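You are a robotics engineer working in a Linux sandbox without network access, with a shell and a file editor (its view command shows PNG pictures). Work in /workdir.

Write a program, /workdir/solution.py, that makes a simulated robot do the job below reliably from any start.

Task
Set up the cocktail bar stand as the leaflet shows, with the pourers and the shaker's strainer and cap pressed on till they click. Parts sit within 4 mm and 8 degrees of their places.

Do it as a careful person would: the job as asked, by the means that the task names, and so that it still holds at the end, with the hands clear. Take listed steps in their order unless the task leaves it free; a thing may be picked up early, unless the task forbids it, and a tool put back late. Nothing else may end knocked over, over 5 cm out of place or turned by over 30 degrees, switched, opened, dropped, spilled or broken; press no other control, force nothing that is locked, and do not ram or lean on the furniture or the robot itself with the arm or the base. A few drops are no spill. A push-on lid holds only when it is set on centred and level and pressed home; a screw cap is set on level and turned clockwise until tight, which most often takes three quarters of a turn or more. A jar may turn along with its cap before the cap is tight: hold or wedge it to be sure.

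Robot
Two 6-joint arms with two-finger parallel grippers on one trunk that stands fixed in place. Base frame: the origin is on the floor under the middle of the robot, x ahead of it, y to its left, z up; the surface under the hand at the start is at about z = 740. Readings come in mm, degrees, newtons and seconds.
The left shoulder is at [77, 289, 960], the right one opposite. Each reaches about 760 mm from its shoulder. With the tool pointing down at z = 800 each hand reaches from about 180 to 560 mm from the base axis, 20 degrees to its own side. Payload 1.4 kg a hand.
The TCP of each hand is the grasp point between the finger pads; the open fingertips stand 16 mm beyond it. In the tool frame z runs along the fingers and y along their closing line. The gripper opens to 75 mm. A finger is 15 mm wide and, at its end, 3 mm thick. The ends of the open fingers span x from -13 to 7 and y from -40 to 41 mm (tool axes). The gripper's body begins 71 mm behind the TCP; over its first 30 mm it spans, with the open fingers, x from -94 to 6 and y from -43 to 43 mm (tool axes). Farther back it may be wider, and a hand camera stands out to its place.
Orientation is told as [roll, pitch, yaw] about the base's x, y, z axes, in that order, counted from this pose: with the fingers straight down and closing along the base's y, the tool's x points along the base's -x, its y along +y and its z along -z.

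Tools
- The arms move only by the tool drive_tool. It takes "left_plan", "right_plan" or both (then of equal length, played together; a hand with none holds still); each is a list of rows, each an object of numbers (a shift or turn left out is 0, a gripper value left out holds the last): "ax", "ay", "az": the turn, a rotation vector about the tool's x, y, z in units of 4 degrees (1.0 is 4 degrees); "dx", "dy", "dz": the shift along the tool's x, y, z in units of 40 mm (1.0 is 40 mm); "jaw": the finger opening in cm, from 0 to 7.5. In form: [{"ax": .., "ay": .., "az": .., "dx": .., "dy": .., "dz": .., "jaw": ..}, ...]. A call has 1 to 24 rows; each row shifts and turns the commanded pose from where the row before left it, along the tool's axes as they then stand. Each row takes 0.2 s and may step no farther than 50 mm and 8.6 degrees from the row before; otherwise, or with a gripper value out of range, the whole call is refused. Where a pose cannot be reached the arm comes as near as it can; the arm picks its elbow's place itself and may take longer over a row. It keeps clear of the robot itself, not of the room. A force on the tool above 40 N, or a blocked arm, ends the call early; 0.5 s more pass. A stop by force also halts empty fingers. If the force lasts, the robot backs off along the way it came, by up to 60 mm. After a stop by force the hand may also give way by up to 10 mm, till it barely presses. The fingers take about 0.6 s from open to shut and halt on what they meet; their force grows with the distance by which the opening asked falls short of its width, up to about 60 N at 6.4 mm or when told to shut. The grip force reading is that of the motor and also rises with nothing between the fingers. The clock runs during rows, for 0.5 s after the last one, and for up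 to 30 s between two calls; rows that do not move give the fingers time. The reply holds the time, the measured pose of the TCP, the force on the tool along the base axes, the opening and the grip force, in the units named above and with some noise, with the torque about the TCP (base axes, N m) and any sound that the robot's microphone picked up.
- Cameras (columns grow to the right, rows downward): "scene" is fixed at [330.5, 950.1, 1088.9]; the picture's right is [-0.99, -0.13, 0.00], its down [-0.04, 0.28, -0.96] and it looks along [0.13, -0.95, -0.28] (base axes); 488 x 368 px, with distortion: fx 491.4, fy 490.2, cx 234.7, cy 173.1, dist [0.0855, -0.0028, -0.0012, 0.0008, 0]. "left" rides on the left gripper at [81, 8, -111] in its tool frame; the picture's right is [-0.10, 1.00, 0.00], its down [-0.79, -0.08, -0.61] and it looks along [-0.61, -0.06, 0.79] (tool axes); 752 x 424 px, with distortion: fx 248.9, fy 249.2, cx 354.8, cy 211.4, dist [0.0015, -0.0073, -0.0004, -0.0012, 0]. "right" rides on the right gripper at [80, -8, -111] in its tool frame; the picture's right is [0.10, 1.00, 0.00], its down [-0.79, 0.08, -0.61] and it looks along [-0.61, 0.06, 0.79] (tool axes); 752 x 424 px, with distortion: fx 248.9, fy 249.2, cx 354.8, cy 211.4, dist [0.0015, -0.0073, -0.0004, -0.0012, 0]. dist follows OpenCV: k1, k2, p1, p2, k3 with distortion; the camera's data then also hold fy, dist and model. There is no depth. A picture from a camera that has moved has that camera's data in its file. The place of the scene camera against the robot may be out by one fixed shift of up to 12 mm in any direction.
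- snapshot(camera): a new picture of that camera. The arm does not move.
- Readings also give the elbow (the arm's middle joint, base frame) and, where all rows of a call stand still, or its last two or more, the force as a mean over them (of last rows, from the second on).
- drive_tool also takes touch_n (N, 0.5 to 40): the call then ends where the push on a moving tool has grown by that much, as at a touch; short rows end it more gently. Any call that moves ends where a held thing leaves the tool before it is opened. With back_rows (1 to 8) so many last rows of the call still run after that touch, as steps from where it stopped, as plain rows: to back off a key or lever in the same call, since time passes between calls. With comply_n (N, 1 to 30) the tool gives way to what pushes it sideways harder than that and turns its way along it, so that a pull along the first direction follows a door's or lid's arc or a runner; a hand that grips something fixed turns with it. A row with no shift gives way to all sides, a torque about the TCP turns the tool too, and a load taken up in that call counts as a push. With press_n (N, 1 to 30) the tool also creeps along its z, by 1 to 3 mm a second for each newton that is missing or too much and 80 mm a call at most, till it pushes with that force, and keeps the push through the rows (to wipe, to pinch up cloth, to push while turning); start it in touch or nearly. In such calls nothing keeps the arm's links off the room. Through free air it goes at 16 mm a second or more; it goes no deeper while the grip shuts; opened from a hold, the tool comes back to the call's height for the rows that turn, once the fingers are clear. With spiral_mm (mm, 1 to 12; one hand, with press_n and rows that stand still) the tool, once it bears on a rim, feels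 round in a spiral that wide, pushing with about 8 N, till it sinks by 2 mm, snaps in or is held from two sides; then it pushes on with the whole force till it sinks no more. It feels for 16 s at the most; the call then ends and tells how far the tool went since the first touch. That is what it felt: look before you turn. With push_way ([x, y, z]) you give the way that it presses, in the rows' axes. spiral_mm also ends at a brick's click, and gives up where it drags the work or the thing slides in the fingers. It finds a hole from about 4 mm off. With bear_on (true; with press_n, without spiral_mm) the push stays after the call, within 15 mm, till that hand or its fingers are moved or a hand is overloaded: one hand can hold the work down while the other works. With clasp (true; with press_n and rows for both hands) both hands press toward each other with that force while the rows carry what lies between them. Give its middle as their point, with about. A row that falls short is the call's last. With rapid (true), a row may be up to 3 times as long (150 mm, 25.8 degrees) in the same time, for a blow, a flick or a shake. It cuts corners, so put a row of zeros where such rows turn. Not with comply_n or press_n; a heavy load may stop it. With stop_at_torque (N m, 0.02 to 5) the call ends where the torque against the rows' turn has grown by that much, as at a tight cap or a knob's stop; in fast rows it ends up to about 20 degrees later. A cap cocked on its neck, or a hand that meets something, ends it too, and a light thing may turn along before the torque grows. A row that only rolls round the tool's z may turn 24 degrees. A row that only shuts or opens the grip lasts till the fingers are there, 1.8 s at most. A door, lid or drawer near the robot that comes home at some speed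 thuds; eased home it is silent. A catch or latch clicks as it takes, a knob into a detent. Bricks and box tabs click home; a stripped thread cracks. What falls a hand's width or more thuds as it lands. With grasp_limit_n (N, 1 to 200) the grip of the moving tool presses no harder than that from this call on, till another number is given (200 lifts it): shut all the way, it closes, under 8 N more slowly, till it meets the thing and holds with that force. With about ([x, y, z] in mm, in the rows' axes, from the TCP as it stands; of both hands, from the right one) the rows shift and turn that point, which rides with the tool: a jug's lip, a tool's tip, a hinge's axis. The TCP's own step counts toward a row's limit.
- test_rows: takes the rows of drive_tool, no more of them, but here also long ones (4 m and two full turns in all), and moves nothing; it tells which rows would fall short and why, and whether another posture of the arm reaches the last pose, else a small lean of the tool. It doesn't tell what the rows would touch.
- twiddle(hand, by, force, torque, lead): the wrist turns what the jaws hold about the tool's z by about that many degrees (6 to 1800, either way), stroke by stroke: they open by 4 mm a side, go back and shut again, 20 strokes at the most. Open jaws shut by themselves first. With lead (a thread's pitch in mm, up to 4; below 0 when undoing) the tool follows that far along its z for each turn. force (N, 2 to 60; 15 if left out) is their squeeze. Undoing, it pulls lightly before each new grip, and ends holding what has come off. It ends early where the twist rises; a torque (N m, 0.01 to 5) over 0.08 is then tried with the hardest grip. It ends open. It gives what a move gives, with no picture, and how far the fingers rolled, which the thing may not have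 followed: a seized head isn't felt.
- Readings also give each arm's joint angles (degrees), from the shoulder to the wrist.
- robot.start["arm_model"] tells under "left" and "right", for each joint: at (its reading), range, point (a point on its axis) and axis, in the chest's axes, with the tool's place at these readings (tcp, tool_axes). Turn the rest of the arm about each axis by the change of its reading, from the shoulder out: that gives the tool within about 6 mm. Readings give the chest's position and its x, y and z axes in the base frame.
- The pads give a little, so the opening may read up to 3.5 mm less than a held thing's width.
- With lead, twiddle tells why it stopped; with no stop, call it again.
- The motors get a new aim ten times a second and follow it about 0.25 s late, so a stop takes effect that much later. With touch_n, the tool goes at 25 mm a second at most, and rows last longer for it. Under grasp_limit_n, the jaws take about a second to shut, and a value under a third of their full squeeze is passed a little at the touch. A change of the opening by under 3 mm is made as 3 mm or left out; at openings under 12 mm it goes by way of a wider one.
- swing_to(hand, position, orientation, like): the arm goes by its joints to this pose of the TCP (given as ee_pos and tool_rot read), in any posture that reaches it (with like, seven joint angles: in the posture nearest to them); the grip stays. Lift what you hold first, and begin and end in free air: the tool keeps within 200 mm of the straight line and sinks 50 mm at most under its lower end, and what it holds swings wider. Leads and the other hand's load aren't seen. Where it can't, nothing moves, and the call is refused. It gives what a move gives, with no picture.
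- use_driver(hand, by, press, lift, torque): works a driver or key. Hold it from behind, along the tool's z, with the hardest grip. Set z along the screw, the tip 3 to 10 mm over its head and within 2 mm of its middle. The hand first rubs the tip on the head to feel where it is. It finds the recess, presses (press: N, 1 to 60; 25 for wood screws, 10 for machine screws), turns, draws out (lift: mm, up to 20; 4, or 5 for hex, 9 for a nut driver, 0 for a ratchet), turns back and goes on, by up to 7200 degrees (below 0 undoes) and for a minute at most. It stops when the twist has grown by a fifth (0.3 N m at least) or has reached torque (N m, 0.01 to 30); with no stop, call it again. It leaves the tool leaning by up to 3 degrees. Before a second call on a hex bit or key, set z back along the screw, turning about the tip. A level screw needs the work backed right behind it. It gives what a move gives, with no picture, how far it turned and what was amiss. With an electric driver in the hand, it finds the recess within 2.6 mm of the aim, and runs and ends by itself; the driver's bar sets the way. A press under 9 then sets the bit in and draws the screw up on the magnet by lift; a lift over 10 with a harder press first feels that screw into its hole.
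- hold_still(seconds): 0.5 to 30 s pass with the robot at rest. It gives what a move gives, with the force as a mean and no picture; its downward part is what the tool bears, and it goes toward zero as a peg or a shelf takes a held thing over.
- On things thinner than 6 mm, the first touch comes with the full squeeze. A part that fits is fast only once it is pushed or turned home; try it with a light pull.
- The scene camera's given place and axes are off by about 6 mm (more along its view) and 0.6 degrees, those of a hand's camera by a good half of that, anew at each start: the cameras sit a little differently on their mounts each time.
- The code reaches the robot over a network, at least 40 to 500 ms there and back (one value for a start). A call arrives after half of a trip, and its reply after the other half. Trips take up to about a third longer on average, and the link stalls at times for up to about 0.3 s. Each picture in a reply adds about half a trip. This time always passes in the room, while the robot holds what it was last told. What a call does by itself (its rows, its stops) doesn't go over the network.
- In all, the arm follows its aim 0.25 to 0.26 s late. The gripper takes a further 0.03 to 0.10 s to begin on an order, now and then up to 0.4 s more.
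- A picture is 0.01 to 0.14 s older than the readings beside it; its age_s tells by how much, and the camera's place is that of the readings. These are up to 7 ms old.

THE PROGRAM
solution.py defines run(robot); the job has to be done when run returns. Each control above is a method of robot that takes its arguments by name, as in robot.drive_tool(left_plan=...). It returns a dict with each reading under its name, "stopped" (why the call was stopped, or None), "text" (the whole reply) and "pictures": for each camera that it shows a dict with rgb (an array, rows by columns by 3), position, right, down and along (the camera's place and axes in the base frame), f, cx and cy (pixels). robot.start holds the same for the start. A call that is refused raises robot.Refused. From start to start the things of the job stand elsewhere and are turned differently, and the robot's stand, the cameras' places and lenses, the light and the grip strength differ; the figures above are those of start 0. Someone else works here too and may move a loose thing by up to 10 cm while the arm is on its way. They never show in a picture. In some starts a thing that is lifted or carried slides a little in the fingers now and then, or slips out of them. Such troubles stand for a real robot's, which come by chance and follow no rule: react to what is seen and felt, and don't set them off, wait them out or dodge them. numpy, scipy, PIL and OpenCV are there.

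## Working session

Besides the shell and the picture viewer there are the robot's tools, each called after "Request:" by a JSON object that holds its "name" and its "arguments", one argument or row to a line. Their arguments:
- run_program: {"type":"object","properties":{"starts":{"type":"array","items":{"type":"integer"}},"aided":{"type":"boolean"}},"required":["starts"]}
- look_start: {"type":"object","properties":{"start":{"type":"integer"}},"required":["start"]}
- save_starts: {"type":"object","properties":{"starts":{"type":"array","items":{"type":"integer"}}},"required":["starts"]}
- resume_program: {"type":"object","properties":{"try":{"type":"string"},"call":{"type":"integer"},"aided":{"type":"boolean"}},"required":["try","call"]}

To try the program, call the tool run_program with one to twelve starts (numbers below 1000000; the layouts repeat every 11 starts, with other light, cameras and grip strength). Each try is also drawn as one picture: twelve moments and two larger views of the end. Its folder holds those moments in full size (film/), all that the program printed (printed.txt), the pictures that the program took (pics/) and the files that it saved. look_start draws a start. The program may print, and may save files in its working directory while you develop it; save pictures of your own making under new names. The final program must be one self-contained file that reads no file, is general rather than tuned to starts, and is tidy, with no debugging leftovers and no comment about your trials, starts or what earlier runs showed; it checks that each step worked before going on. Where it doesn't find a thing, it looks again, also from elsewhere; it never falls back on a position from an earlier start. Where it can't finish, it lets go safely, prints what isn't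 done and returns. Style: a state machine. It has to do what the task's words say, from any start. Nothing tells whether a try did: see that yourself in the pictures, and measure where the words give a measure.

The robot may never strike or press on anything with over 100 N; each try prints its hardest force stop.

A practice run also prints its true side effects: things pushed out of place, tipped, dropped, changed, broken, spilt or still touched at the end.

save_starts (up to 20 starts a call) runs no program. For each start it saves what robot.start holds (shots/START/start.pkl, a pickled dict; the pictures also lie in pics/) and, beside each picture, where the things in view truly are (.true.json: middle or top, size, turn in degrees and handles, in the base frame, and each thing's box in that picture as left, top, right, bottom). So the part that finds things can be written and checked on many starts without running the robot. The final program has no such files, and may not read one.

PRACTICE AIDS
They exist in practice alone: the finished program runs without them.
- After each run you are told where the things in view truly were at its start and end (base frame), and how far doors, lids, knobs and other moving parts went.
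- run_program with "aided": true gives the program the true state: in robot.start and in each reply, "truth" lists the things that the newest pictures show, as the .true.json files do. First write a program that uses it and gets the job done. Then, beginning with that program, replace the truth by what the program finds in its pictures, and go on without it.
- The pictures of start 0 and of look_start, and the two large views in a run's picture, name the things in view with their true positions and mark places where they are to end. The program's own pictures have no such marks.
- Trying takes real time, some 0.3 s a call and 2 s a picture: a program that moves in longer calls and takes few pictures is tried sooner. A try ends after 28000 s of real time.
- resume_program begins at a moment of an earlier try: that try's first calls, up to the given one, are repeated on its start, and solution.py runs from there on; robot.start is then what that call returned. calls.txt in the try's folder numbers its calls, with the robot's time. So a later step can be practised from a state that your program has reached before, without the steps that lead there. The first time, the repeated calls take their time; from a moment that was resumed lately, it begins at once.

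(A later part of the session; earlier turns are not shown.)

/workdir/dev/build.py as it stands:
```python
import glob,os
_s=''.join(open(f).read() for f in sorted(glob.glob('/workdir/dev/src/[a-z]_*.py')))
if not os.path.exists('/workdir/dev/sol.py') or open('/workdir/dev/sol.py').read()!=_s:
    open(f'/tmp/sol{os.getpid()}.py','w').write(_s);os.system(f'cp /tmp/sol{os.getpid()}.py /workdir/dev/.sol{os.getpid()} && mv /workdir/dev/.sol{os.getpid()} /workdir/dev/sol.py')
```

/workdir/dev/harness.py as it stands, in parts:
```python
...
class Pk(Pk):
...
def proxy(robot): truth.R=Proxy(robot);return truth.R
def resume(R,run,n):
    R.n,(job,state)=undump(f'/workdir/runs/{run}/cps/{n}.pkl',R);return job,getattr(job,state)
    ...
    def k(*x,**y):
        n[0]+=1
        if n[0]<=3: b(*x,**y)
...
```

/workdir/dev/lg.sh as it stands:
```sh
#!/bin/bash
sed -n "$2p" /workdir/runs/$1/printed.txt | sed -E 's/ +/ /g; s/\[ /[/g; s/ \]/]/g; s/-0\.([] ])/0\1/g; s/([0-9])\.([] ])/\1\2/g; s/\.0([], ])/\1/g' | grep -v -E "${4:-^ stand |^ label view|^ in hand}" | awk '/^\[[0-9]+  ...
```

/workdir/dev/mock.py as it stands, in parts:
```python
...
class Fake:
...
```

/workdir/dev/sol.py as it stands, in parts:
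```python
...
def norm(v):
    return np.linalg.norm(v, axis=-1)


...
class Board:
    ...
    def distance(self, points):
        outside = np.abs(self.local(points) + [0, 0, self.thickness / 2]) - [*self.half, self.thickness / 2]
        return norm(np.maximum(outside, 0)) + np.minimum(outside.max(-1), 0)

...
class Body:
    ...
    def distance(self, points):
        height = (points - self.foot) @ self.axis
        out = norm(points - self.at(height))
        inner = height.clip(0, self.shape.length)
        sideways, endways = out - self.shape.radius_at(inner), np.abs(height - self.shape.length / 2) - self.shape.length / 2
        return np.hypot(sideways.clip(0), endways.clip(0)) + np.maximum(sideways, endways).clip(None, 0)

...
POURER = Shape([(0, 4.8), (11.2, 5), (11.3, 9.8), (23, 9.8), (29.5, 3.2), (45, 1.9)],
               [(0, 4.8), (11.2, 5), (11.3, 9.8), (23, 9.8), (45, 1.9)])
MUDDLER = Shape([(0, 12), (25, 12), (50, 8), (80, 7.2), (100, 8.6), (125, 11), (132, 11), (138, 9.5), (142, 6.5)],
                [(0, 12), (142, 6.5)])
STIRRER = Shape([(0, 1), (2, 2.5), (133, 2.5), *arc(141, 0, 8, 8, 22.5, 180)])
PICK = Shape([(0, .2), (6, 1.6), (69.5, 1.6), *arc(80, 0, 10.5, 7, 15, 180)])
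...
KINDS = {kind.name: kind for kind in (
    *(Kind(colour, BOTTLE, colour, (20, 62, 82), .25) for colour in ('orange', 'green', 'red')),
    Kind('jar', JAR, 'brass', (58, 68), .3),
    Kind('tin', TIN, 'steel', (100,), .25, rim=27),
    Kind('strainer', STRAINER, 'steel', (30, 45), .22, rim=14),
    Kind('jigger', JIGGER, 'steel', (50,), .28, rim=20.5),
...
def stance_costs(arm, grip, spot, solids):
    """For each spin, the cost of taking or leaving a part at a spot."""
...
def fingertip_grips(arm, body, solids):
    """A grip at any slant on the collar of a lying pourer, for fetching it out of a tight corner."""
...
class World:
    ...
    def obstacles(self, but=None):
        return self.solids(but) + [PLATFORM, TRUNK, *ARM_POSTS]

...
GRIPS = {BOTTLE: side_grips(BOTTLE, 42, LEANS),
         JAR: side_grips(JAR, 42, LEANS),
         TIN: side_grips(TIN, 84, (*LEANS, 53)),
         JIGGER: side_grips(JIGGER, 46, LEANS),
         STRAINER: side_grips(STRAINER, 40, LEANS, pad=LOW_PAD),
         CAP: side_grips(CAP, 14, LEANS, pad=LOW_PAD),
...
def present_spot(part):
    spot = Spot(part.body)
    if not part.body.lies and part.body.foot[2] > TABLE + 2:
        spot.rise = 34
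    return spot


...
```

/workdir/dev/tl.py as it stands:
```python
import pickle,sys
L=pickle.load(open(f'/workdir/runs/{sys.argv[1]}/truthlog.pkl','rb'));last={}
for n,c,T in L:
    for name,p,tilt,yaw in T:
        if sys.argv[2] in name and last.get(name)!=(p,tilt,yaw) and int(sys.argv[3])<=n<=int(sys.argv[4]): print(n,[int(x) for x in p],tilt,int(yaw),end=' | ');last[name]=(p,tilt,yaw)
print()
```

```bash
cd /workdir/dev; cat src/i_world.py
```

```text
# ---------------------------------------------------------------- what the robot knows of the table

# Tool poses of the left arm (x, y, z, yaw, lean), high above all parts; the right arm's are their mirror images.
PARK = (230, 540, 990, 20, 10)
FIRST_LOOKS = [(420, 520, 960, -20, 12), (560, 230, 965, -25, 25), (440, 300, 950, -75, 0), (440, 120, 960, -10, 12),
               (400, 40, 960, 45, 20), (270, 60, 970, -20, 0), (330, 200, 990, -20, 35), (280, 300, 950, -60, -10)]
OPEN_HAND = hand_balls(75)


def own_pose(side, x, y, z, yaw, lean):
    return np.array([x, SIGN[side] * y, z], float), tool_axes(SIGN[side] * np.radians(yaw), np.radians(lean))


class Part:
    """A part that has been found. `seat` names the step whose place it has taken, and `done` says that it needs no more."""

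    def __init__(self, kind, body):
        self.kind, self.body, self.seat, self.done = kind, body, None, False


class World:
    def __init__(self, robot):
        self.stand = Board(STAND_SIZE, STAND_HOLES, STAND_RINGS)
        self.calibration = Calibration(robot.start, self.stand)
        self.arms = [Arm(robot, side, self.calibration) for side in SIGN]
        self.fixtures, self.parts, self.lost, self.strayed, self.lenses = [], [], [], set(), {}
        self.rack = self.leaflet = self.active = self.area = None

    def solids(self, but=None):
        return self.fixtures + [part.body for part in self.parts if part is not but]

    def seated(self, name):
        return next((part for part in self.parts if part.seat == name), None)

    def obstacles(self, but=None):
        return self.solids(but) + [PLATFORM, TRUNK, *ARM_POSTS]

    def clicks(self):
        return sum(arm.clicks for arm in self.arms)

    def use(self, arm):
        """Only one arm is over the table at a time."""
        if self.active not in (None, arm):
            self.park()
        self.active = arm

    def park(self):
        self.travel(self.active, *own_pose(self.active.side, *PARK), jaw=75)

    def travel(self, arm, tcp, axes, part=None, held=None, jaw=None):
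        """Go to a pose by a clear way. `held` is `part` in the tool's frame."""
        self.use(arm)
        if arm.rows > 100:
            with contextlib.suppress(arm.robot.Refused):
                arm.rest()
        balls = hand_balls(min(arm.opening, jaw or 75))
        if held is not None:
            balls = np.vstack([balls, held.balls()])
        arm.follow(find_path(arm, arm.joints_for(tcp, axes), self.obstacles(part), balls, held), 40 if held is None else 24, jaw)

    # ------------------------------------------------------------ looking

    def fit_stand(self, view, but=None, held=None):
        """How the stand, with the parts that are seated on it, lies in a view."""
        riders = [part.body for part in self.parts if part.seat and part is not but]
        others = [solid for solid in self.solids(but)[1:] if solid not in riders]
        if held is not None:
            others.append(held.carried(*self.calibration.tool(view.side, view.joints)))
        return self.calibration.fit_stand(view, riders, others)

    def move_stand(self, x, y, yaw):
        origin, axes = self.stand.origin, self.stand.axes
        self.stand.put(x, y, yaw)
        for part in self.parts:
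            if part.seat:
                part.body = part.body.moved(self.stand.axes @ axes.T, self.stand.origin - origin, origin)

    def follow_stand(self, views, but=None, held=None):
        """Move the stand, with its parts, if the views show it clearly better elsewhere. Tells whether they do."""
        def fits():
            return np.array([np.r_[twist, found] for twist, _, found in (self.fit_stand(view, but, held) for view in views)])

        origin, level, yaw = self.stand.origin, self.stand.origin[2], self.stand.yaw
        before, grid = fits()[:, 6].mean(), floor_grid([(middle - 300, middle + 300) for middle in origin[:2]])
        self.move_stand(*place_board(Board(STAND_SIZE, STAND_HOLES, STAND_RINGS), grid, overhead(views, grid, [(level, None)])[level, None],
                                     norm((grid - origin)[..., :2]) < 120, yaw + np.radians(np.arange(-21, 22, 1.5))))
        rough = fits()
        twist = np.average(rough[:, :6], axis=0, weights=rough[:, 6] ** 3 + 1e-9)
        self.move_stand(*(self.stand.origin + twist[3:])[:2], self.stand.yaw + twist[2])
        moved = fits()[:, 6].mean() > 1.2 * before + .06 and norm(self.stand.origin - origin) + 150 * abs(self.stand.yaw - yaw) > 6
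        say('    follow stand', moved, round(before, 2), fits()[:, 6].mean().round(2), self.stand.origin - origin, round(57.3 * (self.stand.yaw - yaw), 1))  #dbg
        if not moved:
            self.move_stand(*origin[:2], yaw)
        return moved

    def viewpoints(self, targets, count, earlier=(), distances=(190, 280), height=30, sides=None):
        """Arms and tool poses that together show the target points best, given the earlier views."""
        choices = []
        for arm in self.arms:
            aim = targets[RNG.integers(len(targets), size=1500)]
            yaw = np.arctan2(*(aim - arm_base(arm.side)).T[1::-1]) + RNG.uniform(-1.9, 1.9, len(aim))
            axes = tool_axes(yaw, RNG.uniform(-.2, .8, len(aim)))
            eye = aim - RNG.uniform(*distances, (len(aim), 1)) * (axes @ unit(np.array([-.27, 0, 1])))
            place, mount = self.calibration.mount[arm.side]
            tcp = eye - axes @ place
            joints = arm.joints_for(tcp, axes)
            good = np.flatnonzero((joint_room(joints) > 4) & (tcp[:, 2] > TABLE + height) & (sides is None or sides(eye)))[:250]
            gaps, heights = clearance(self.obstacles(), arm.side, joints[good], tcp[good], axes[good], OPEN_HAND)
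            good = good[(gaps > 30) & (heights > height)]
            good = good[~hidden_by(self.solids(), eye[good], aim[good] + 32 * unit(eye - aim)[good])]
            for k in good:
                lens = self.lenses[arm.side]
                lens.eye, lens.axes = eye[k], axes[k] @ mount
                choices.append((arm, tcp[k], axes[k], eye[k], view_weight(lens, targets)))
        if not choices:
            return []
        eyes, weights = np.array([choice[3] for choice in choices]), np.array([choice[4] for choice in choices])
        cover = sum((view_weight(view, targets) for view in earlier), np.full(len(targets), .5))
        worth, chosen = np.array([1 + .2 * (choice[0] is self.active) for choice in choices]), []
        for _ in range(count):
            best = (worth * (1 / cover - 1 / (cover + weights)).sum(1)).argmax()
            chosen.append(choices[best][:3])
            cover = cover + weights[best]
            worth *= np.minimum(norm(eyes - eyes[best]) / 120, 1)
        return sorted(chosen, key=lambda choice: (choice[0] is not self.active, choice[0].side, choice[1][1] * -SIGN[choice[0].side]))

    def look_at(self, targets, count, **options):
        views = []
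        for arm, tcp, axes in self.viewpoints(targets, count, **options):
            with contextlib.suppress(OutOfReach):
                self.travel(arm, tcp, axes, jaw=75)
                views.append(arm.look())
        return views

    def calibrate(self, views):
        """Learn from each view that shows the stand, beginning with those that show it best."""
        def shown(view):
            points = self.stand.edges(view.eye)[0]
            return (view.shows(points) / norm(points - view.eye)).sum()

        rest = sorted(views, key=shown, reverse=True)
        for _ in range(2):
            for view in list(rest):
                self.calibration.pose_view(view)
                twist, information, found = self.fit_stand(view)
                if found > .4:
                    self.calibration.add(view, twist, information)
                    self.calibration.update(3 if len(self.calibration.sightings[view.side]) < 3 else 1)
                    rest.remove(view)
                view.cache.clear()
        self.calibration.update()
        for view in views:
            self.calibration.pose_view(view)

    def survey(self, scatter):
        """Learn the arms' errors, and find the stand, the rack, the leaflet and the parts."""
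        views = []
        self.use(self.arms[1])
        for arm in self.arms:
            arm.rest()
        for arm in self.arms:
            for pose in FIRST_LOOKS + scatter * RNG.uniform(-1, 1, np.shape(FIRST_LOOKS)) * [1, 2, 0, .5, .2]:
                self.travel(arm, *own_pose(arm.side, *pose), jaw=75)
                views.append(arm.look())
            self.calibration.fit_mount(views[-len(FIRST_LOOKS):])
            for view in views[-len(FIRST_LOOKS):]:
                view.mask_hand(*self.calibration.mount[arm.side])
                self.calibration.pose_view(view)
            self.lenses[arm.side] = copy.copy(views[-1])
        self.calibration.guess_stand(views)
        self.calibrate(views)
        if min(map(len, self.calibration.sightings.values())) < 3:
            raise Trouble('the stand was not found')
        self.rack, self.leaflet = find_rack(views, self.stand), find_leaflet(views, self.stand)
        self.fixtures = [self.stand, self.rack, self.leaflet, *find_bystanders(views, self.stand)]
        x, y, _ = self.stand.origin
        self.area = (x - 330, 800), (y - 620, y + 620)
        more = self.look_at(self.free_cells(self.area, 24), 14, earlier=views, distances=(280, 350), height=165)
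        self.calibrate(more)
        self.find([Posture(kind, kind.lies) for kind in KINDS.values()], views + more, self.area, 1.5)
        self.lost = [(kind, None) for kind in KINDS.values() if self.missing(kind)]

    def lose(self, part):
        """The part is not where it was thought to be."""
        self.parts.remove(part)
        self.lost.append((part.kind, part.body.middle))
        self.strayed.add(part.kind)

    def search(self, kind, near):
        """Look for a missing part, however it rests: near where it last was, and then all over the table."""
        areas, views, missing = [(self.area, 14)], [], self.missing(kind)
        if near is not None:
            areas[:0] = [([(middle - reach, middle + reach) for middle in near[:2]], count) for reach, count in ((130, 5), (270, 7))]
        postures = [Posture(kind, lying, board, .9 if kind in self.strayed else .4)
                    for board in (None, self.stand, self.rack) for lying in (False, True)
                    if lying or kind.shape.stands or not (board or kind.lies)]
        for area, count in areas:
            cells = self.free_cells(area, 24)
            if len(cells) and self.missing(kind) >= max(missing, 1):
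                height = 165 if kind.floor > TABLE else 110
                views += self.look_at(cells, count, earlier=views, distances=(height + 90, height + 170), height=height)
                for view in views[-count:]: keep(view, 'search_' + kind.name, area=area)  #dbg
                self.find(postures, views, area, np.inf)

    def free_cells(self, area, step):
        """Points just over the table in front of the leaflet."""
        cells = np.mgrid[slice(*area[0], step), slice(*area[1], step), TABLE + 15:TABLE + 16].reshape(3, -1).T
        reach = np.min([norm(cells - arm_base(side)) for side in SIGN], axis=0)
        return cells[(reach < 740) & (self.leaflet.local(cells)[:, 2] > 10 - 200 * (np.abs(self.leaflet.local(cells)[:, 1]) > 220))]

    def missing(self, kind):
        return kind.count - sum(part.kind is kind for part in self.parts)

    def has_room(self, kind, body):
        """Whether a part can be there without being inside something else. The leaflet's pale border mimics a lying stirrer."""
        balls, (_, sideways, ahead) = body.balls()[:, :3], self.leaflet.local(body.middle)
        solids = [solid for solid in self.solids() if body.lies or kind.floor == TABLE or solid is not self.rack]
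        return ((ahead > 28 * (kind.shape is STIRRER) or abs(sideways) > 220)
                and all(solid.distance(balls).min() > -3 and body.distance(solid.middle) > 0 for solid in solids))

    def look_closely(self, kind, body):
        views = []
        for distances in ((180, 270), (260, 400)):
            if len(views) < 3:
                views += self.look_at(body.at(kind.heights[-1:]), 3 - len(views), distances=distances, height=110)
        return views

    def find(self, postures, views, area, trusted):
        """Add the missing parts that the views show. One that scores less than `trusted` must be borne out by close views."""
        candidates, refuted = find_parts(views, postures, area, self.solids()), []
        while candidates:
            score, kind, body = candidates.pop(0)
            if score < .35 or not self.missing(kind) or refuted.count(kind) > 2 or not self.has_room(kind, body):
                continue
            say('  candidate', kind.name, body.middle, body.axis, round(score, 2), truth(kind, body))  #dbg
            if score < trusted:
                rivals = [other for other in candidates if other[1] is kind and norm(other[2].middle - body.middle) < kind.shape.length / 2 + 10]
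                candidates = [other for other in candidates if not any(other is rival for rival in rivals)]
                close = self.look_closely(kind, body)
                bodies = [body] + [other[2] for other in rivals[:8] if other[0] > .6 * score and self.has_room(*other[1:])]
                score, body = max((confirm(close, kind, body, self.solids()) for body in bodies), key=lambda fit: fit[0])
                say('  confirmed', round(score, 2), body.middle, body.axis, truth(kind, body))  #dbg
            if score > .33 and self.has_room(kind, body):
                self.parts.append(Part(kind, find_label(views, body, self.solids()) if kind.shape is BOTTLE else body))
            else:
                refuted.append(kind)
```

```bash
cd /workdir/dev; cat pv.py; ls ../runs/040_start18/; ls ../runs/040_start18/pics | sed -n '1,400p' | tr '\n' ' ' | cut -c1-1500; grep -n "red pourer cost\|fetch\|walled" ../runs/040_start18/printed.txt ../runs/038_start7/printed.txt | head -20
```

```text
"""pv.py run n1 n2 ...: pictures of the first snapshots at or after those calls"""
import sys,glob,cv2,numpy as np,json
sys.path.insert(0,'/workdir/dev');from du import grid,jpg
run=sys.argv[1];calls=[l.split() for l in open(f'/workdir/runs/{run}/calls.txt') if l[0].isdigit()]
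F=sorted(glob.glob(f'/workdir/runs/{run}/pics/*.png'),key=lambda f:int(f.split('/')[-1].split('_')[0]))
F=[f for f in F if not f.split('/')[-1].startswith('000')];snaps=[int(c[0]) for c in calls if c[-1]=='snapshot'];ims=[]
for n in map(int,sys.argv[2:]):
    k=np.searchsorted(snaps,n);im=np.ascontiguousarray(cv2.imread(F[k])[::-1,::-1,::-1][:,60:692]);im=((im/255.)**.8*255).astype(np.uint8);cv2.putText(im,f'{snaps[k]} {F[k][-9:-4]}',(3,16),0,.55,(255,255,0),2);ims.append(im)
jpg(grid(ims,2))
calls.txt
cps
film
film.png
pics
printed.txt
solution.py
truthlog.pkl
views
000_left.json 000_left.png 000_right.json 000_right.png 000_scene.json 000_scene.png 006_left.json 006_left.png 008_left.json 008_left.png 011_left.json 011_left.png 013_left.json 013_left.png 016_left.json 016_left.png 018_left.json 018_left.png 021_left.json 021_left.png 023_left.json 023_left.png 027_right.json 027_right.png 030_right.json 030_right.png 032_right.json 032_right.png 035_right.json 035_right.png 037_right.json 037_right.png 040_right.json 040_right.png 042_right.json 042_right.png 045_right.json 045_right.png 048_right.json 048_right.png 050_right.json 050_right.png 054_right.json 054_right.png 056_right.json 056_right.png 059_right.json 059_right.png 061_right.json 061_right.png 063_right.json 063_right.png 066_right.json 066_right.png 068_right.json 068_right.png 073_left.json 073_left.png 076_left.json 076_left.png 079_left.json 079_left.png 081_left.json 081_left.png 084_left.json 084_left.png 088_right.json 088_right.png 090_right.json 090_right.png 094_right.json 094_right.png 097_right.json 097_right.png 1000_right.json 1000_right.png 1002_right.json 1002_right.png 1004_right.json 1004_right.png 1006_right.json 1006_right.png 1008_right.json 1008_right.png 100_right.json 100_right.png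 1010_right.json 1010_right.png 1012_right.json 1012_right.png 1016_left.json 1016_left.png 1019_left.json 1019_left.png 1022_right.json 1022_right.png 1024_right.json 1024_right.png 1026_right.json 1026_right.png 1030_right.json 1030_right.png 1032_right.json 1032_right.
../runs/040_start18/printed.txt:26:  walled red [492.  290.4 787.5] 0.7 0.7
../runs/040_start18/printed.txt:27:  walled jar [299.   66.4 773.8] 0.6 0.6
../runs/040_start18/printed.txt:28:  walled orange [357.  -36.6 787.5] 0.6 0.6
../runs/040_start18/printed.txt:29:  walled pick [ 646.  -156.6  789.2] 2.5 2.5
../runs/040_start18/printed.txt:30:  walled pick [ 637.  -200.6  789.2] 2.1 2.1
../runs/040_start18/printed.txt:31:  walled tin [635.6   1.5 788.2] 2.7 3.0
../runs/040_start18/printed.txt:32:  walled strainer [ 366.6 -189.9  759.9] 0.6 0.6
../runs/040_start18/printed.txt:271:red pourer cost 83.6 right axis [-0.6  0.7  0.5] at [ 657.5 -376.7  749.8]
../runs/040_start18/printed.txt:292:red pourer cost inf left axis [-0.9 -0.  -0.5] at [ 848.8 -299.9  750.3]
../runs/040_start18/printed.txt:299:red pourer cost inf left axis [-0.9 -0.  -0.5] at [ 848.6 -299.9  747.7]
../runs/040_start18/printed.txt:306:red pourer cost inf left axis [-0.9 -0.  -0.5] at [ 848.4 -298.1  746.8]
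../runs/040_start18/printed.txt:313:red pourer cost inf left axis [-0.9 -0.  -0.5] at [ 851.4 -299.3  746.9]
../runs/040_start18/printed.txt:320:red pourer cost inf left axis [-0.9 -0.  -0.5] at [ 852.8 -299.7  747.9]
../runs/040_start18/printed.txt:327:red pourer cost inf left axis [-0.9 -0.  -0.5] at [ 852.4 -299.1  748.1]
../runs/038_start7/printed.txt:26:  walled red [492.7 290.7 787.5] 0.7 0.7
../runs/038_start7/printed.txt:27:  walled orange [357.7 -38.3 787.5] 0.6 0.6
../runs/038_start7/printed.txt:28:  walled jar [299.7  65.7 773.8] 0.6 0.6
../runs/038_start7/printed.txt:29:  walled pick [ 646.7 -156.3  789.2] 2.6 2.6
../runs/038_start7/printed.txt:30:  walled pick [ 638.7 -200.1  789.3] 2.2 2.2
../runs/038_start7/printed.txt:31:  walled tin [636.8   3.4 787.7] 2.6 3.1
```

```bash
cd /workdir/dev; python3 pv.py 040_start18 374 391 736 741; grep -n -A14 "pourer cost" ../runs/038_start7/printed.txt | grep "cost\|at grip\|closed" | cut -c1-160;  grep -n "pourer cost" ../runs/0{37,38,40}_*/printed.txt | awk '{print $1,$4,$5}' | sed 's/..\/runs\///; s/\/printed.txt//' | tr '\n' ';'
```

```text
160:orange pourer cost 15.6 right axis [-1.  -0.  -0.2] at [ 381.9 -357.7  749.8]
164-  at grip [ 2.9 -0.5 -0.8] [ 0.3 -0.3 -0.1]
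165-  closed 18.4 19.6
170-  put cost 12.0 [535.3 173.5 839.5] [0. 0. 1.]
218:green pourer cost 25.5 right axis [ 1.  -0.  -0.3] at [ 461.4 -413.4  749.8]
222-  at grip [ 1.5 -0.  -1.3] [-0.2 -0.   0.3]
223-  closed 18.6 19.6
228-  put cost 28.2 [303.5 -53.8 749.8] [-0.5 -0.9  0. ]
238:green pourer cost 16.1 left axis [-1.  -0.  -0.2] at [291.2 -76.1 749.1]
242-  at grip [-0.1 -0.1 -0.4] [0.6 0.5 0.4]
243-  closed 18.6 19.6
248-  put cost 11.7 [535.4 109.3 839.5] [0. 0. 1.]
311:red pourer cost 81.6 right axis [-0.6  0.7  0.5] at [ 660.8 -374.7  748.4]
315-  at grip [ 4.7 -1.2  6.4] [-0.  -1.  -0.3]
316-  closed 20.9 26.4
328:red pourer cost 48.8 right axis [-0.6  0.4  0.7] at [ 643.3 -416.3  747.5]
343:red pourer cost 47.7 right axis [-0.6  0.2  0.8] at [ 580.7 -407.4  748.3]
347-  at grip [-1.   0.4  0.1] [0.4 0.9 0.5]
348-  closed 18.4 21.6
353-  put cost 32.0 [ 378.9 -338.4  749.8] [0.9 0.5 0. ]
365:red pourer cost 16.3 right axis [-1.  -0.  -0.2] at [ 395.8 -312.9  748.4]
369-  at grip [-1.1 -0.3  0. ] [-0.1  0.8 -0. ]
370-  closed 18.6 19.6
375-  put cost 14.2 [535.5  45.1 839.5] [0. 0. 1.]
037_start0:201:orange 5.8 right;037_start0:274:green 19.7 right;037_start0:294:green 4.0 right;037_start0:350:red 21.8 right;037_start0:370:red 3.9 right;037_start2:233:orange 4.6 right;037_start2:289:green 5.2 right;037_start2:384:red 36.4 right;037_start2:405:red 40.9 right;037_start2:444:red 16.8 right;037_start2:492:red 7.6 right;037_start3:365:orange 12.1 left;037_start3:421:green 23.2 right;037_start3:446:green 3.6 left;037_start3:636:red 25.9 right;037_start3:648:red 27.3 right;037_start3:660:red 18.9 right;037_start4:182:orange 3.5 left;037_start4:239:green 14.5 left;037_start4:296:red 28.6 left;037_start4:320:red 20.3 left;038_start10:171:orange 33.7 left;038_start10:193:orange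 16.9 left;038_start10:263:green 61.1 right;038_start10:301:green 15.6 left;038_start10:377:red 62.2 right;038_start10:397:red 15.9 left;038_start2:38:fetch 27.4 right;038_start2:209:orange 15.7 right;038_start2:279:green 16.2 right;038_start2:294:green 16.4 right;038_start2:369:red 18.0 right;038_start4:34:fetch 21.7 left;038_start4:212:orange 15.5 left;038_start4:286:green 15.9 left;038_start4:343:red 19.3 left;038_start4:358:red 18.2 right;038_start6:154:orange 25.1 right;038_start6:176:orange 15.8 left;038_start6:230:green 35.1 right;038_start6:252:green 15.3 left;038_start6:308:red 36.3 right;038_start6:328:red 15.2 right;038_start7:160:orange 15.6 right;038_start7:218:green 25.5 right;038_start7:238:green 16.1 left;038_start7:311:red 81.6 right;038_start7:328:red 48.8 right;038_start7:343:red 47.7 right;038_start7:365:red 16.3 right;040_start1:192:orange 20.8 right;040_start1:247:green 22.3 right;040_start1:321:red 27.7 right;040_start16:154:orange 29.5 right;040_start16:174:orange 18.3 right;040_start16:243:green 39.6 right;040_start16:265:green 17.0 right;040_start16:322:red 42.0 right;040_start16:344:red 18.4 right;040_start18:158:orange 15.4 right;040_start18:214:green 22.5 right;040_start18:271:red 83.6 right;040_start18:292:red inf left;040_start18:299:red inf left;040_start18:306:red inf left;040_start18:313:red inf left;040_start18:320:red inf left;040_start18:327:red inf left;040_start21:158:orange 33.3 left;040_start21:180:orange 17.8 left;040_start21:235:green 54.9 right;040_start21:247:green 71.1 right;040_start21:259:green 71.1 right;040_start21:279:green 15.7 right;040_start21:323:green 15.3 right;040_start21:402:red 73.5 right;040_start21:414:red 65.7 right;040_start21:434:red 15.5 left;040_start8:181:orange 19.9 left;040_start8:235:green 34.6 right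;040_start8:257:green 15.1 right;040_start8:331:red 44.3 right;040_start8:365:red 15.3 left;040_start9:158:orange 16.0 right;040_start9:219:green 20.2 right;040_start9:290:red 46.8 left;040_start9:372:red 15.2 right;
```

View /workdir/v/a.jpg

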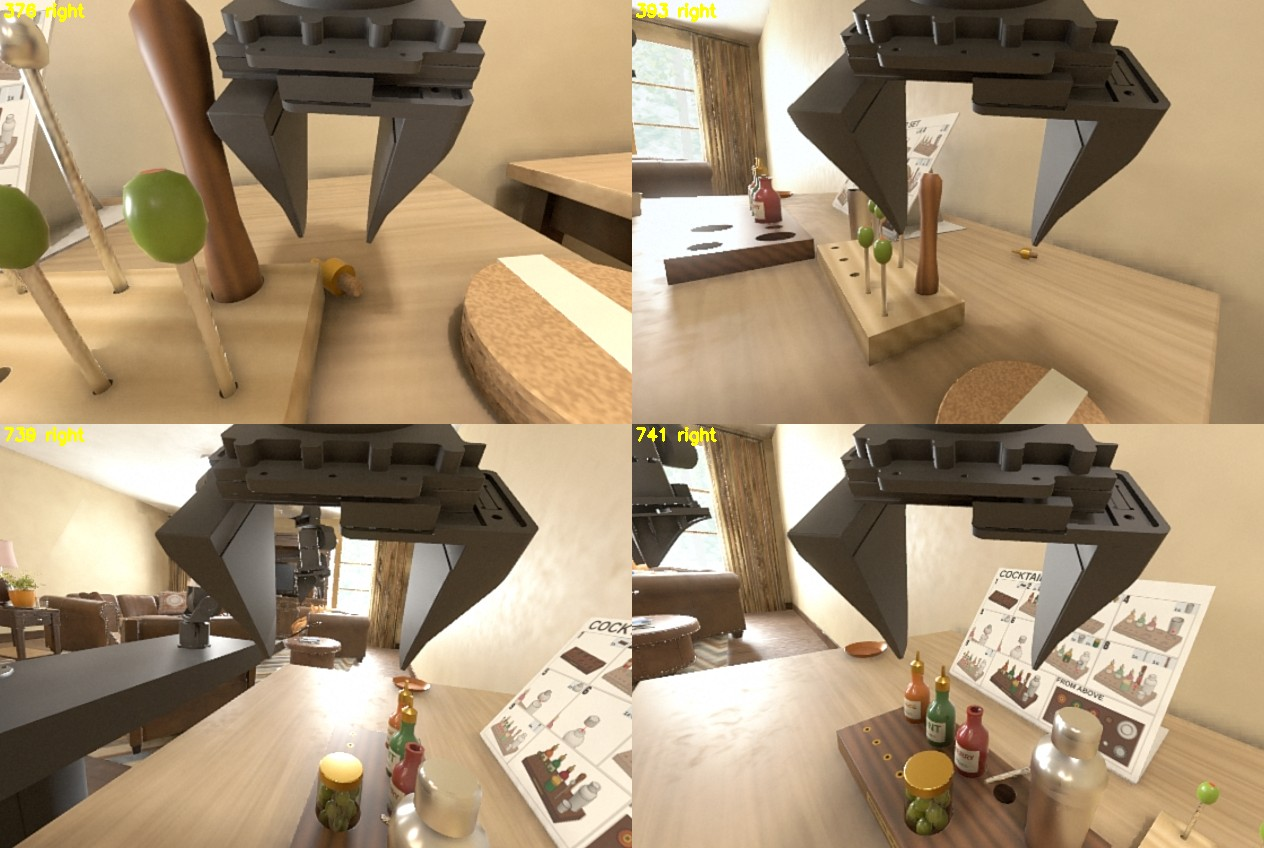

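```bash
cd /workdir/dev; cat src/g_room.py | head -70; cat mw.py; ls ../runs/040_start18/cps | tr '\n' ' ' | cut -c1-400
```

```text
# ---------------------------------------------------------------- keeping clear

# The robot's own body, with the margin that the robot keeps from it.
PLATFORM = Board((400, 862, 92), {}).put(-28, 0, 0, floor=777)
ARM_POSTS = [Body(Shape([(0, 65), (290, 65)]), arm_base(side) - 105 * UP) for side in SIGN]
TRUNK = Body(Shape([(0, 130), (600, 130)]), [-120, 0, 800])
FAR = 40.


def clearance(solids, side, joints, tcp, axes, balls):
    """For each pose, the least distance (up to FAR) from the hand's balls to the solids, and to the table."""
    links = forward(side, joints)[2][:, 1:]
    centres = np.concatenate([tcp[:, None] + balls[:, :3] @ axes.transpose(0, 2, 1), links], 1)
    radii = np.r_[balls[:, 3], 48, 42]
    gaps = np.full(len(tcp), FAR)
    for solid in solids:
        pose, ball = np.nonzero(((centres - solid.middle) ** 2).sum(-1) < (solid.reach + FAR + radii) ** 2)
        np.minimum.at(gaps, pose, solid.distance(centres[pose, ball]) - radii[ball])
    return gaps, (centres[..., 2] - radii).min(1) - TABLE


def find_path(arm, goal, solids, balls, held=None):
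    """Corners of a joint path that keeps clear, with a margin that grows away from its ends."""
    if not joint_room(goal) > -1:
        raise OutOfReach(f'a place is out of the {arm.side} arm\'s reach')
    ends = np.array([arm.read, goal])
    end_tcp, end_axes = arm.tool(ends)
    end_gaps, end_heights = clearance(solids, arm.side, ends, end_tcp, end_axes, balls)
    cruise = np.clip(end_heights.min() - 5, 115, 165)

    def cost(paths):
        share = np.linspace(0, 1, 36 // (paths.shape[1] - 1) + 1)[1:, None]
        joints = (paths[:, :-1, None] * (1 - share) + paths[:, 1:, None] * share).reshape(-1, 6)
        tcp, axes = arm.tool(joints)
        gaps, heights = clearance(solids, arm.side, joints, tcp, axes, balls)
        away = tcp[:, None] - end_tcp
        short = ((end_gaps - 1 + .25 * norm(away)).min(1).clip(None, 30) - gaps).clip(0)
        # Away from its ends a path also clears a part that may have been moved since it was seen.
        short += .4 * ((end_heights - 2 + .8 * norm(away[..., :2])).min(1).clip(None, cruise) - heights).clip(0)
        if held is not None:
            short += 100 * ((end_axes @ held.axis)[:, 2].min() - .1 - (axes @ held.axis)[:, 2]).clip(0)
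        short = short.reshape(len(paths), -1)
        return short.max(1) + short.mean(1), norm(np.diff(paths, axis=1) * [1, 1, 1, .5, .5, .3]).sum(1)

    best, (least, _) = ends, cost(ends[None])
    least = least[0]
    mean, spread = np.array([[0, 0, 60., 0]] * 2), np.array([[40, 40, 50, .15]] * 2)
    for _ in range(6):
        if least < 1:
            break
        offsets = mean + spread * RNG.normal(size=(50, 2, 4))
        axes = turn((offsets[..., 3:] * end_axes[:, :, 1]).reshape(-1, 3)).reshape(-1, 2, 3, 3) @ end_axes
        corners = arm.joints_for(end_tcp + offsets[..., :3], axes)
        good = joint_room(corners).min(1) > 2
        if not good.any():
            mean, spread = .7 * mean, 1.2 * spread
            continue
        paths = np.array([[ends[0], *pair, ends[1]] for pair in corners[good]])
        short, length = cost(paths)
        order = np.argsort(short + length)
        if short[order[0]] < least:
            best, least = paths[order[0]], short[order[0]]
        mean = offsets[good][order[:5]].mean(0)
    if least > 12:
        raise OutOfReach(f'no clear way for the {arm.side} arm')
    return best[1:]
"""offline worlds from truth"""
from dv import *
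import harness,mock
from harness import dump,undump
def mkworld(i):
    f=f'/tmp/fix{i}.pkl';F=mock.Fake(i);R=harness.proxy(F);job=Job(R);w=job.world
    if not os.path.exists(f):
        C,V,T=load(i);st=C.stand;fx=[st,find_rack(V,st),find_leaflet(V,st),*find_bystanders(V,st)]
        L={v.side:copy.copy(v) for v in V}
        for v in L.values(): v.cache={}
        C.sightings=None;dump((C,fx,T,L),f)
    C,fx,T,L=undump(f);w.calibration=C;w.stand,w.rack,w.leaflet=fx[:3];w.fixtures=fx;w.lenses=L;w.stand.yaw=C.state[2]
    for a in w.arms: a.calibration=C
    for t in T:
        k=KINDS.get(t['kind'])
        if k:
            b=k.resting(k.lies,TABLE if k.lies else k.floor,np.radians(t['yaw']));b=b.moved(shift=np.r_[t['xy']-b.middle[:2],0])
            if k.shape is BOTTLE: b=Body(BOTTLE,b.foot,UP,heading(np.radians(t['yaw']-90.)))
            w.parts.append(Part(k,b))
    return job,w
def fill(w,names):
    for n in names:
        st=STEPS[n];p=next((p for p in w.parts if p.kind is st.kind and not p.seat),None) if st.kind.count==1 else None
        if p is None: p=Part(st.kind,None);p.body=seat_of(w,st).body;w.parts.append(p)
        p.body=seat_of(w,st).body;p.seat=n
if __name__=='__main__':
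  sol.say=lambda *a:0
  for i in map(int,sys.argv[1:]):
    job,w=mkworld(i);sol.say=lambda *a:print(*a[1:],end=' | ') if a[-1]>6 else 0;print(i,[walled_in(w,p) for p in w.parts].count(True),flush=True)
1027.pkl 1095.pkl 1134.pkl 120.pkl 1230.pkl 1332.pkl 1443.pkl 166.pkl 214.pkl 264.pkl 319.pkl 373.pkl 386.pkl 388.pkl 397.pkl 430.pkl 436.pkl 442.pkl 448.pkl 454.pkl 461.pkl 467.pkl 469.pkl 479.pkl 500.pkl 535.pkl 581.pkl 631.pkl 666.pkl 695.pkl 734.pkl 743.pkl 868.pkl 923.pkl 976.pkl 
```

```bash
cd /workdir/dev; cat > t.py <<'E'
from dv import *
import harness,mock,glob,re
from harness import *
sol.say=lambda *a:0
def at(run,n,i):
    F=mock.Fake(i);R=proxy(F);job,state=resume(R,run,n);return job,job.world
for run,i in (('040_start18',7),('040_start21',10),('040_start9',9),('040_start8',8),('040_start16',5)):
    L=open(f'/workdir/runs/{run}/printed.txt').read()
    for m in re.finditer(r'\[(\d+) \d+s\] plan\n(\w+ pourer) cost ([\d.]+) (\w+) axis (.*) at \[(.*)\]',L):
        if float(m[3])<38: continue
        job,w=at(run,m[1],i);p=np.array(m[6].split(),float);part=min(w.parts,key=lambda q:norm(q.body.middle-p))
        out=[]
        for label,solids in (('all',w.obstacles(part)),('no muddler',[s for s in w.obstacles(part) if getattr(s,'shape',0) is not MUDDLER]),('no pins',[s for s in w.obstacles(part) if getattr(s,'shape',0) not in (MUDDLER,PICK,STIRRER)]),('none',w.obstacles(part)[-4:])):
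            G=GRIPS[POURER]+[g for a in w.arms for g in fingertip_grips(a,part.body,solids)]
            c=min(stance_costs(a,g,present_spot(part),solids).min() for a in w.arms for g in G);out.append(f'{label} {c:.0f}')
        near=sorted((round(float(s.distance(part.body.middle))),type(s).__name__ if not hasattr(s,'shape') else next((k.name for k in KINDS.values() if k.shape is s.shape),'by')) for s in w.solids(part))[:3]
        print(run,m[1],m[3],p,part.body.axis,out,near,flush=True)
E
./py t.py
```

```text
040_start18 373 83.6 [ 657.5 -376.7  749.8] [ 0.8  0.6 -0. ] ['all 44', 'no muddler 14', 'no pins 11', 'none 5'] [(13, 'Board'), (44, 'muddler'), (70, 'by')]
040_start21 316 54.9 [ 699.  -255.3  749.8] [-1.   0.3  0. ] ['all 33', 'no muddler 23', 'no pins 7', 'none 12'] [(62, 'Board'), (85, 'stirrer'), (89, 'muddler')]
040_start21 334 71.1 [ 700.2 -255.4  747.8] [-1.   0.1  0. ] ['all 35', 'no muddler 39', 'no pins 18', 'none 15'] [(64, 'Board'), (86, 'stirrer'), (90, 'muddler')]
040_start21 351 71.1 [649.7 -16.2 748.4] [ 1.  0. -0.] ['all 42', 'no muddler 42', 'no pins 42', 'none 14'] [(26, 'Board'), (78, 'Board'), (92, 'Board')]
040_start21 492 73.5 [ 698.9 -257.8  747.5] [-1.   0.1  0.1] ['all 39', 'no muddler 41', 'no pins 18', 'none 16'] [(62, 'Board'), (85, 'stirrer'), (88, 'muddler')]
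040_start21 511 65.7 [ 700.1 -255.9  747.6] [-1.   0.1  0.1] ['all 39', 'no muddler 37', 'no pins 18', 'none 16'] [(64, 'Board'), (86, 'stirrer'), (90, 'muddler')]
040_start9 353 46.8 [605.7 -46.8 749.8] [-0.5  0.9  0. ] ['all 18', 'no muddler 17', 'no pins 17', 'none 4'] [(32, 'Board'), (56, 'Board'), (86, 'pick')]
040_start8 432 44.3 [ 634.5 -313.   746.3] [-1.   0.2  0. ] ['all 19', 'no muddler 19', 'no pins 9', 'none 17'] [(60, 'Board'), (71, 'muddler'), (79, 'by')]
040_start16 284 39.6 [492.7 -59.6 749.8] [0.7 0.7 0. ] ['all 10', 'no muddler 10', 'no pins 10', 'none 1'] [(17, 'Board'), (42, 'Board'), (89, 'pick')]
040_start16 369 42.0 [ 483.  -233.7  749.8] [-1.  0.  0.] ['all 12', 'no muddler 12', 'no pins 6', 'none 1'] [(27, 'Board'), (44, 'pick'), (62, 'pick')]
```

```bash
cd /workdir/dev; for s in 9 18 21; do f=../runs/040_start$s/printed.txt; a=$(grep -n "^stirrer cost" $f | head -1 | cut -d: -f1); b=$(grep -n "^muddler cost" $f | head -1 | cut -d: -f1); echo "== $s"; ./lg.sh 040_start$s $((a-1)),$((b-2)) 400 "^ stand |^ label view|^ in hand|^ rim|candidate|confirmed|follow stand F" | head -32; done; python3 tl.py 040_start18 stirrer 695 745; sed -n '728,736p' ../runs/040_start18/calls.txt | cut -c1-200
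```

```text
== 9

712 plan:stirrer cost 7 right axis [-0.9 0 -0.5] at [641 -234.4 816] |
712 approach: sight [-3.5 -1.7 -0.6] [-0.4 -0.1 0] 0.2 T[7, 0, 3] z[743, 894] tilt5 yaw-93.0 |
716 grasp: at grip [-0.1 0.5 0.3] [-0.2 0 0] | closed 4.6 5.0 |
720 lift:
722 carry: put cost 1.9 [458.9 23.9 745] [0 0 1] |
724 sight_tip: tip score 0.36 | tip 3 [-3.5 0.2 5.7] T[7, 0, 5] z[806, 955] tilt1 yaw-61 mine [-4.5 -1.8 57.1] |
732 peck: peck 0.7 [1.3 -1.1 -0.5] |
751 withdraw:
753 sight_tip: tip score 0.49 | tip 3 [1.1 -0.5 -1.7] T[7, 2, 3] z[817, 967] tilt6 yaw-61 mine [1.4 0.8 57.3] |
761 peck: peck 0.6 [0.2 0.4 -0.6] |
774 withdraw:
776 sight_tip: tip score 0.44 | tip 3 [0.6 0.1 -0.9] T[7, 1, 3] z[809, 959] tilt5 yaw-61 mine [1 -0.1 57.3] |
784 peck: peck 0.5 [-2.3 -1.7 -7.5] |
794 lower: foot [-0.4 0.1 -28.1] [-0.5, -0.4, 2.4] |
799 inspect: sight [-2.6 -1.5 -0.8] [0.3 -0.1 0] 0.11 T[7, 1, 0] z[745, 894] tilt3 yaw-61.0 |
== 18

695 plan:stirrer cost 6.8 right axis [-0.9 0 -0.5] at [632.6 -263.4 818.4] |
695 approach: sight [-2.5 2.3 -0.7] [-0.3 0 0] 0.15 T[8, -1, 0] z[744, 893] tilt2 yaw-95.0 |
700 grasp: at grip [-0.5 0.5 0.1] [0.3 0.5 0.6] | closed 2.8 5.0 |
705 lift:
707 carry: put cost 1.7 [459.5 -27.3 745] [0 0 1] |
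710 sight_tip: tip score 0.27 | tip 3 [-2.4 -0.5 4] T[9, 1, 2] z[797, 946] tilt2 yaw-79 mine [-3.2 -0.2 57.2] |
718 peck: ! call 733 drive_tool {'stopped': 'stopped in row 7 (right hand): the held thing left the tool; the commanded pose is now the measured one', 'stopped in row 7 (right hand)': 'the held thing left the tool; the commanded pose is now the measured one'} |TROUBLE stirrer: stopped in row 7 (right hand): the held thing left the tool; the commanded pose is now the measured one |
734 after_slip:
737 make_sure: make sure 0 [0 0 0] T[112, 22, -42] z[736, 818] tilt115 yaw-93.0 |TROUBLE stirrer: the part is lost |
743 search:
868 plan:TROUBLE stirrer: the part was not found |
868 search:
923 plan:TROUBLE stirrer: the part was not found |
923 search:
976 plan:TROUBLE stirrer: the part was not found |
976 search:
== 21

821 plan:stirrer cost 6.8 right axis [-0.9 0 -0.5] at [614.8 -241.2 818.8] |
821 approach: sight [-4.3 3.1 -0.4] [-1 0.4 0] 0.15 T[10, -1, 0] z[743, 893] tilt3 yaw-93.0 |
826 grasp: at grip [-1 -0.8 -0.9] [-0.2 0 -0.1] | closed 0 5.0 |TROUBLE stirrer: the fingers did not close on the part |
834 make_sure: make sure 0.68 [6 -5.3 -1.1] T[5, 1, 1] z[743, 893] tilt4 yaw-98.0 |
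841 plan:stirrer cost 7.4 right axis [-0.9 0 -0.5] at [616.6 -243.3 817.2] |
841 approach: sight [-7.9 -3.1 -1] [0.6 0.6 0] 0.19 T[13, 4, 2] z[743, 893] tilt4 yaw-98.0 |
843 grasp: at grip [-0.2 -1.2 -1.7] [0.2 -0.1 -0.1] | closed 0 5.0 |TROUBLE stirrer: the fingers did not close on the part |
853 make_sure: make sure 0.57 [13.6 5.1 0.3] T[0, -1, 1] z[743, 893] tilt4 yaw-98.0 |
860 plan:stirrer cost 7.1 right axis [-0.9 0 -0.4] at [622.3 -241.4 816.6] |
860 approach: sight [3.2 -0.3 -0.4] [1.6 -0.7 0] 0.23 T[-3, 0, 2] z[743, 893] tilt4 yaw-98.0 |
862 grasp: at grip [-0.6 -0.7 -1.4] [-0.2 0.1 0.3] | closed 5.1 5.0 |
867 lift:
869 carry: put cost 2.1 [508.9 22.6 745] [0 0 1] |
871 sight_tip: tip score 0.5 | tip 3 [3.8 -1.2 -12.4] T[-1, -1, 3] z[797, 946] tilt2 yaw-68 mine [9.4 4.8 56.3] |
879 peck: peck 0.4 [-2 0.7 1.5] |
888 withdraw:
890 sight_tip: tip score 0.46 | tip 3 [-1.4 0.4 5.7] T[-1, -2, 3] z[786, 935] tilt9 yaw-67 mine [-4.3 -2.2 57.1] |
898 peck: peck 0.7 [0.5 0.3 -7.9] |
914 lower: foot [0 0.2 -22] [-4.6, -2, 7.3] |
919 inspect: sight [1.3 -0.5 -0.1] [1.2 0.3 0] 0.01 T[1, 0, 1] z[745, 894] tilt1 yaw-69.0 |
920 make_sure: make sure 0.75 [-0.1 -1.1 0.9] T[2, 0, 0] z[745, 894] tilt1 yaw-69.0 |
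695 [638, -262, 818] 2 -95 | 702 [638, -263, 818] 2 -95 | 705 [638, -262, 818] 3 -100 | 706 [638, -262, 853] 2 -100 | 707 [637, -262, 852] 2 -100 | 709 [462, -31, 923] 4 -79 | 710 [466, -29, 863] 1 -79 | 711 [379, -53, 867] 1 -79 | 713 [385, -42, 873] 2 -79 | 714 [385, -43, 872] 2 -79 | 715 [384, -35, 871] 2 -79 | 716 [384, -36, 872] 2 -79 | 717 [482, -27, 901] 1 -79 | 718 [468, -28, 863] 2 -79 | 719 [468, -27, 864] 2 -79 | 720 [465, -26, 850] 2 -79 | 721 [466, -25, 851] 2 -79 | 722 [467, -25, 852] 1 -79 | 724 [467, -25, 852] 1 -78 | 725 [467, -24, 852] 1 -79 | 727 [467, -25, 852] 2 -79 | 729 [466, -25, 851] 2 -79 | 731 [467, -25, 852] 2 -79 | 732 [467, -25, 848] 1 -79 | 733 [581, -8, 810] 128 -91 | 734 [572, -5, 777] 115 -93 | 
728 1414.2 s drive_tool
729 1415.1 s drive_tool
730 1415.3 s snapshot
731 1416.6 s drive_tool
732 1418.7 s drive_tool
733 1420.9 s drive_tool
734 1421.8 s swing_to
735 1422.7 s drive_tool
736 1423.8 s drive_tool
```

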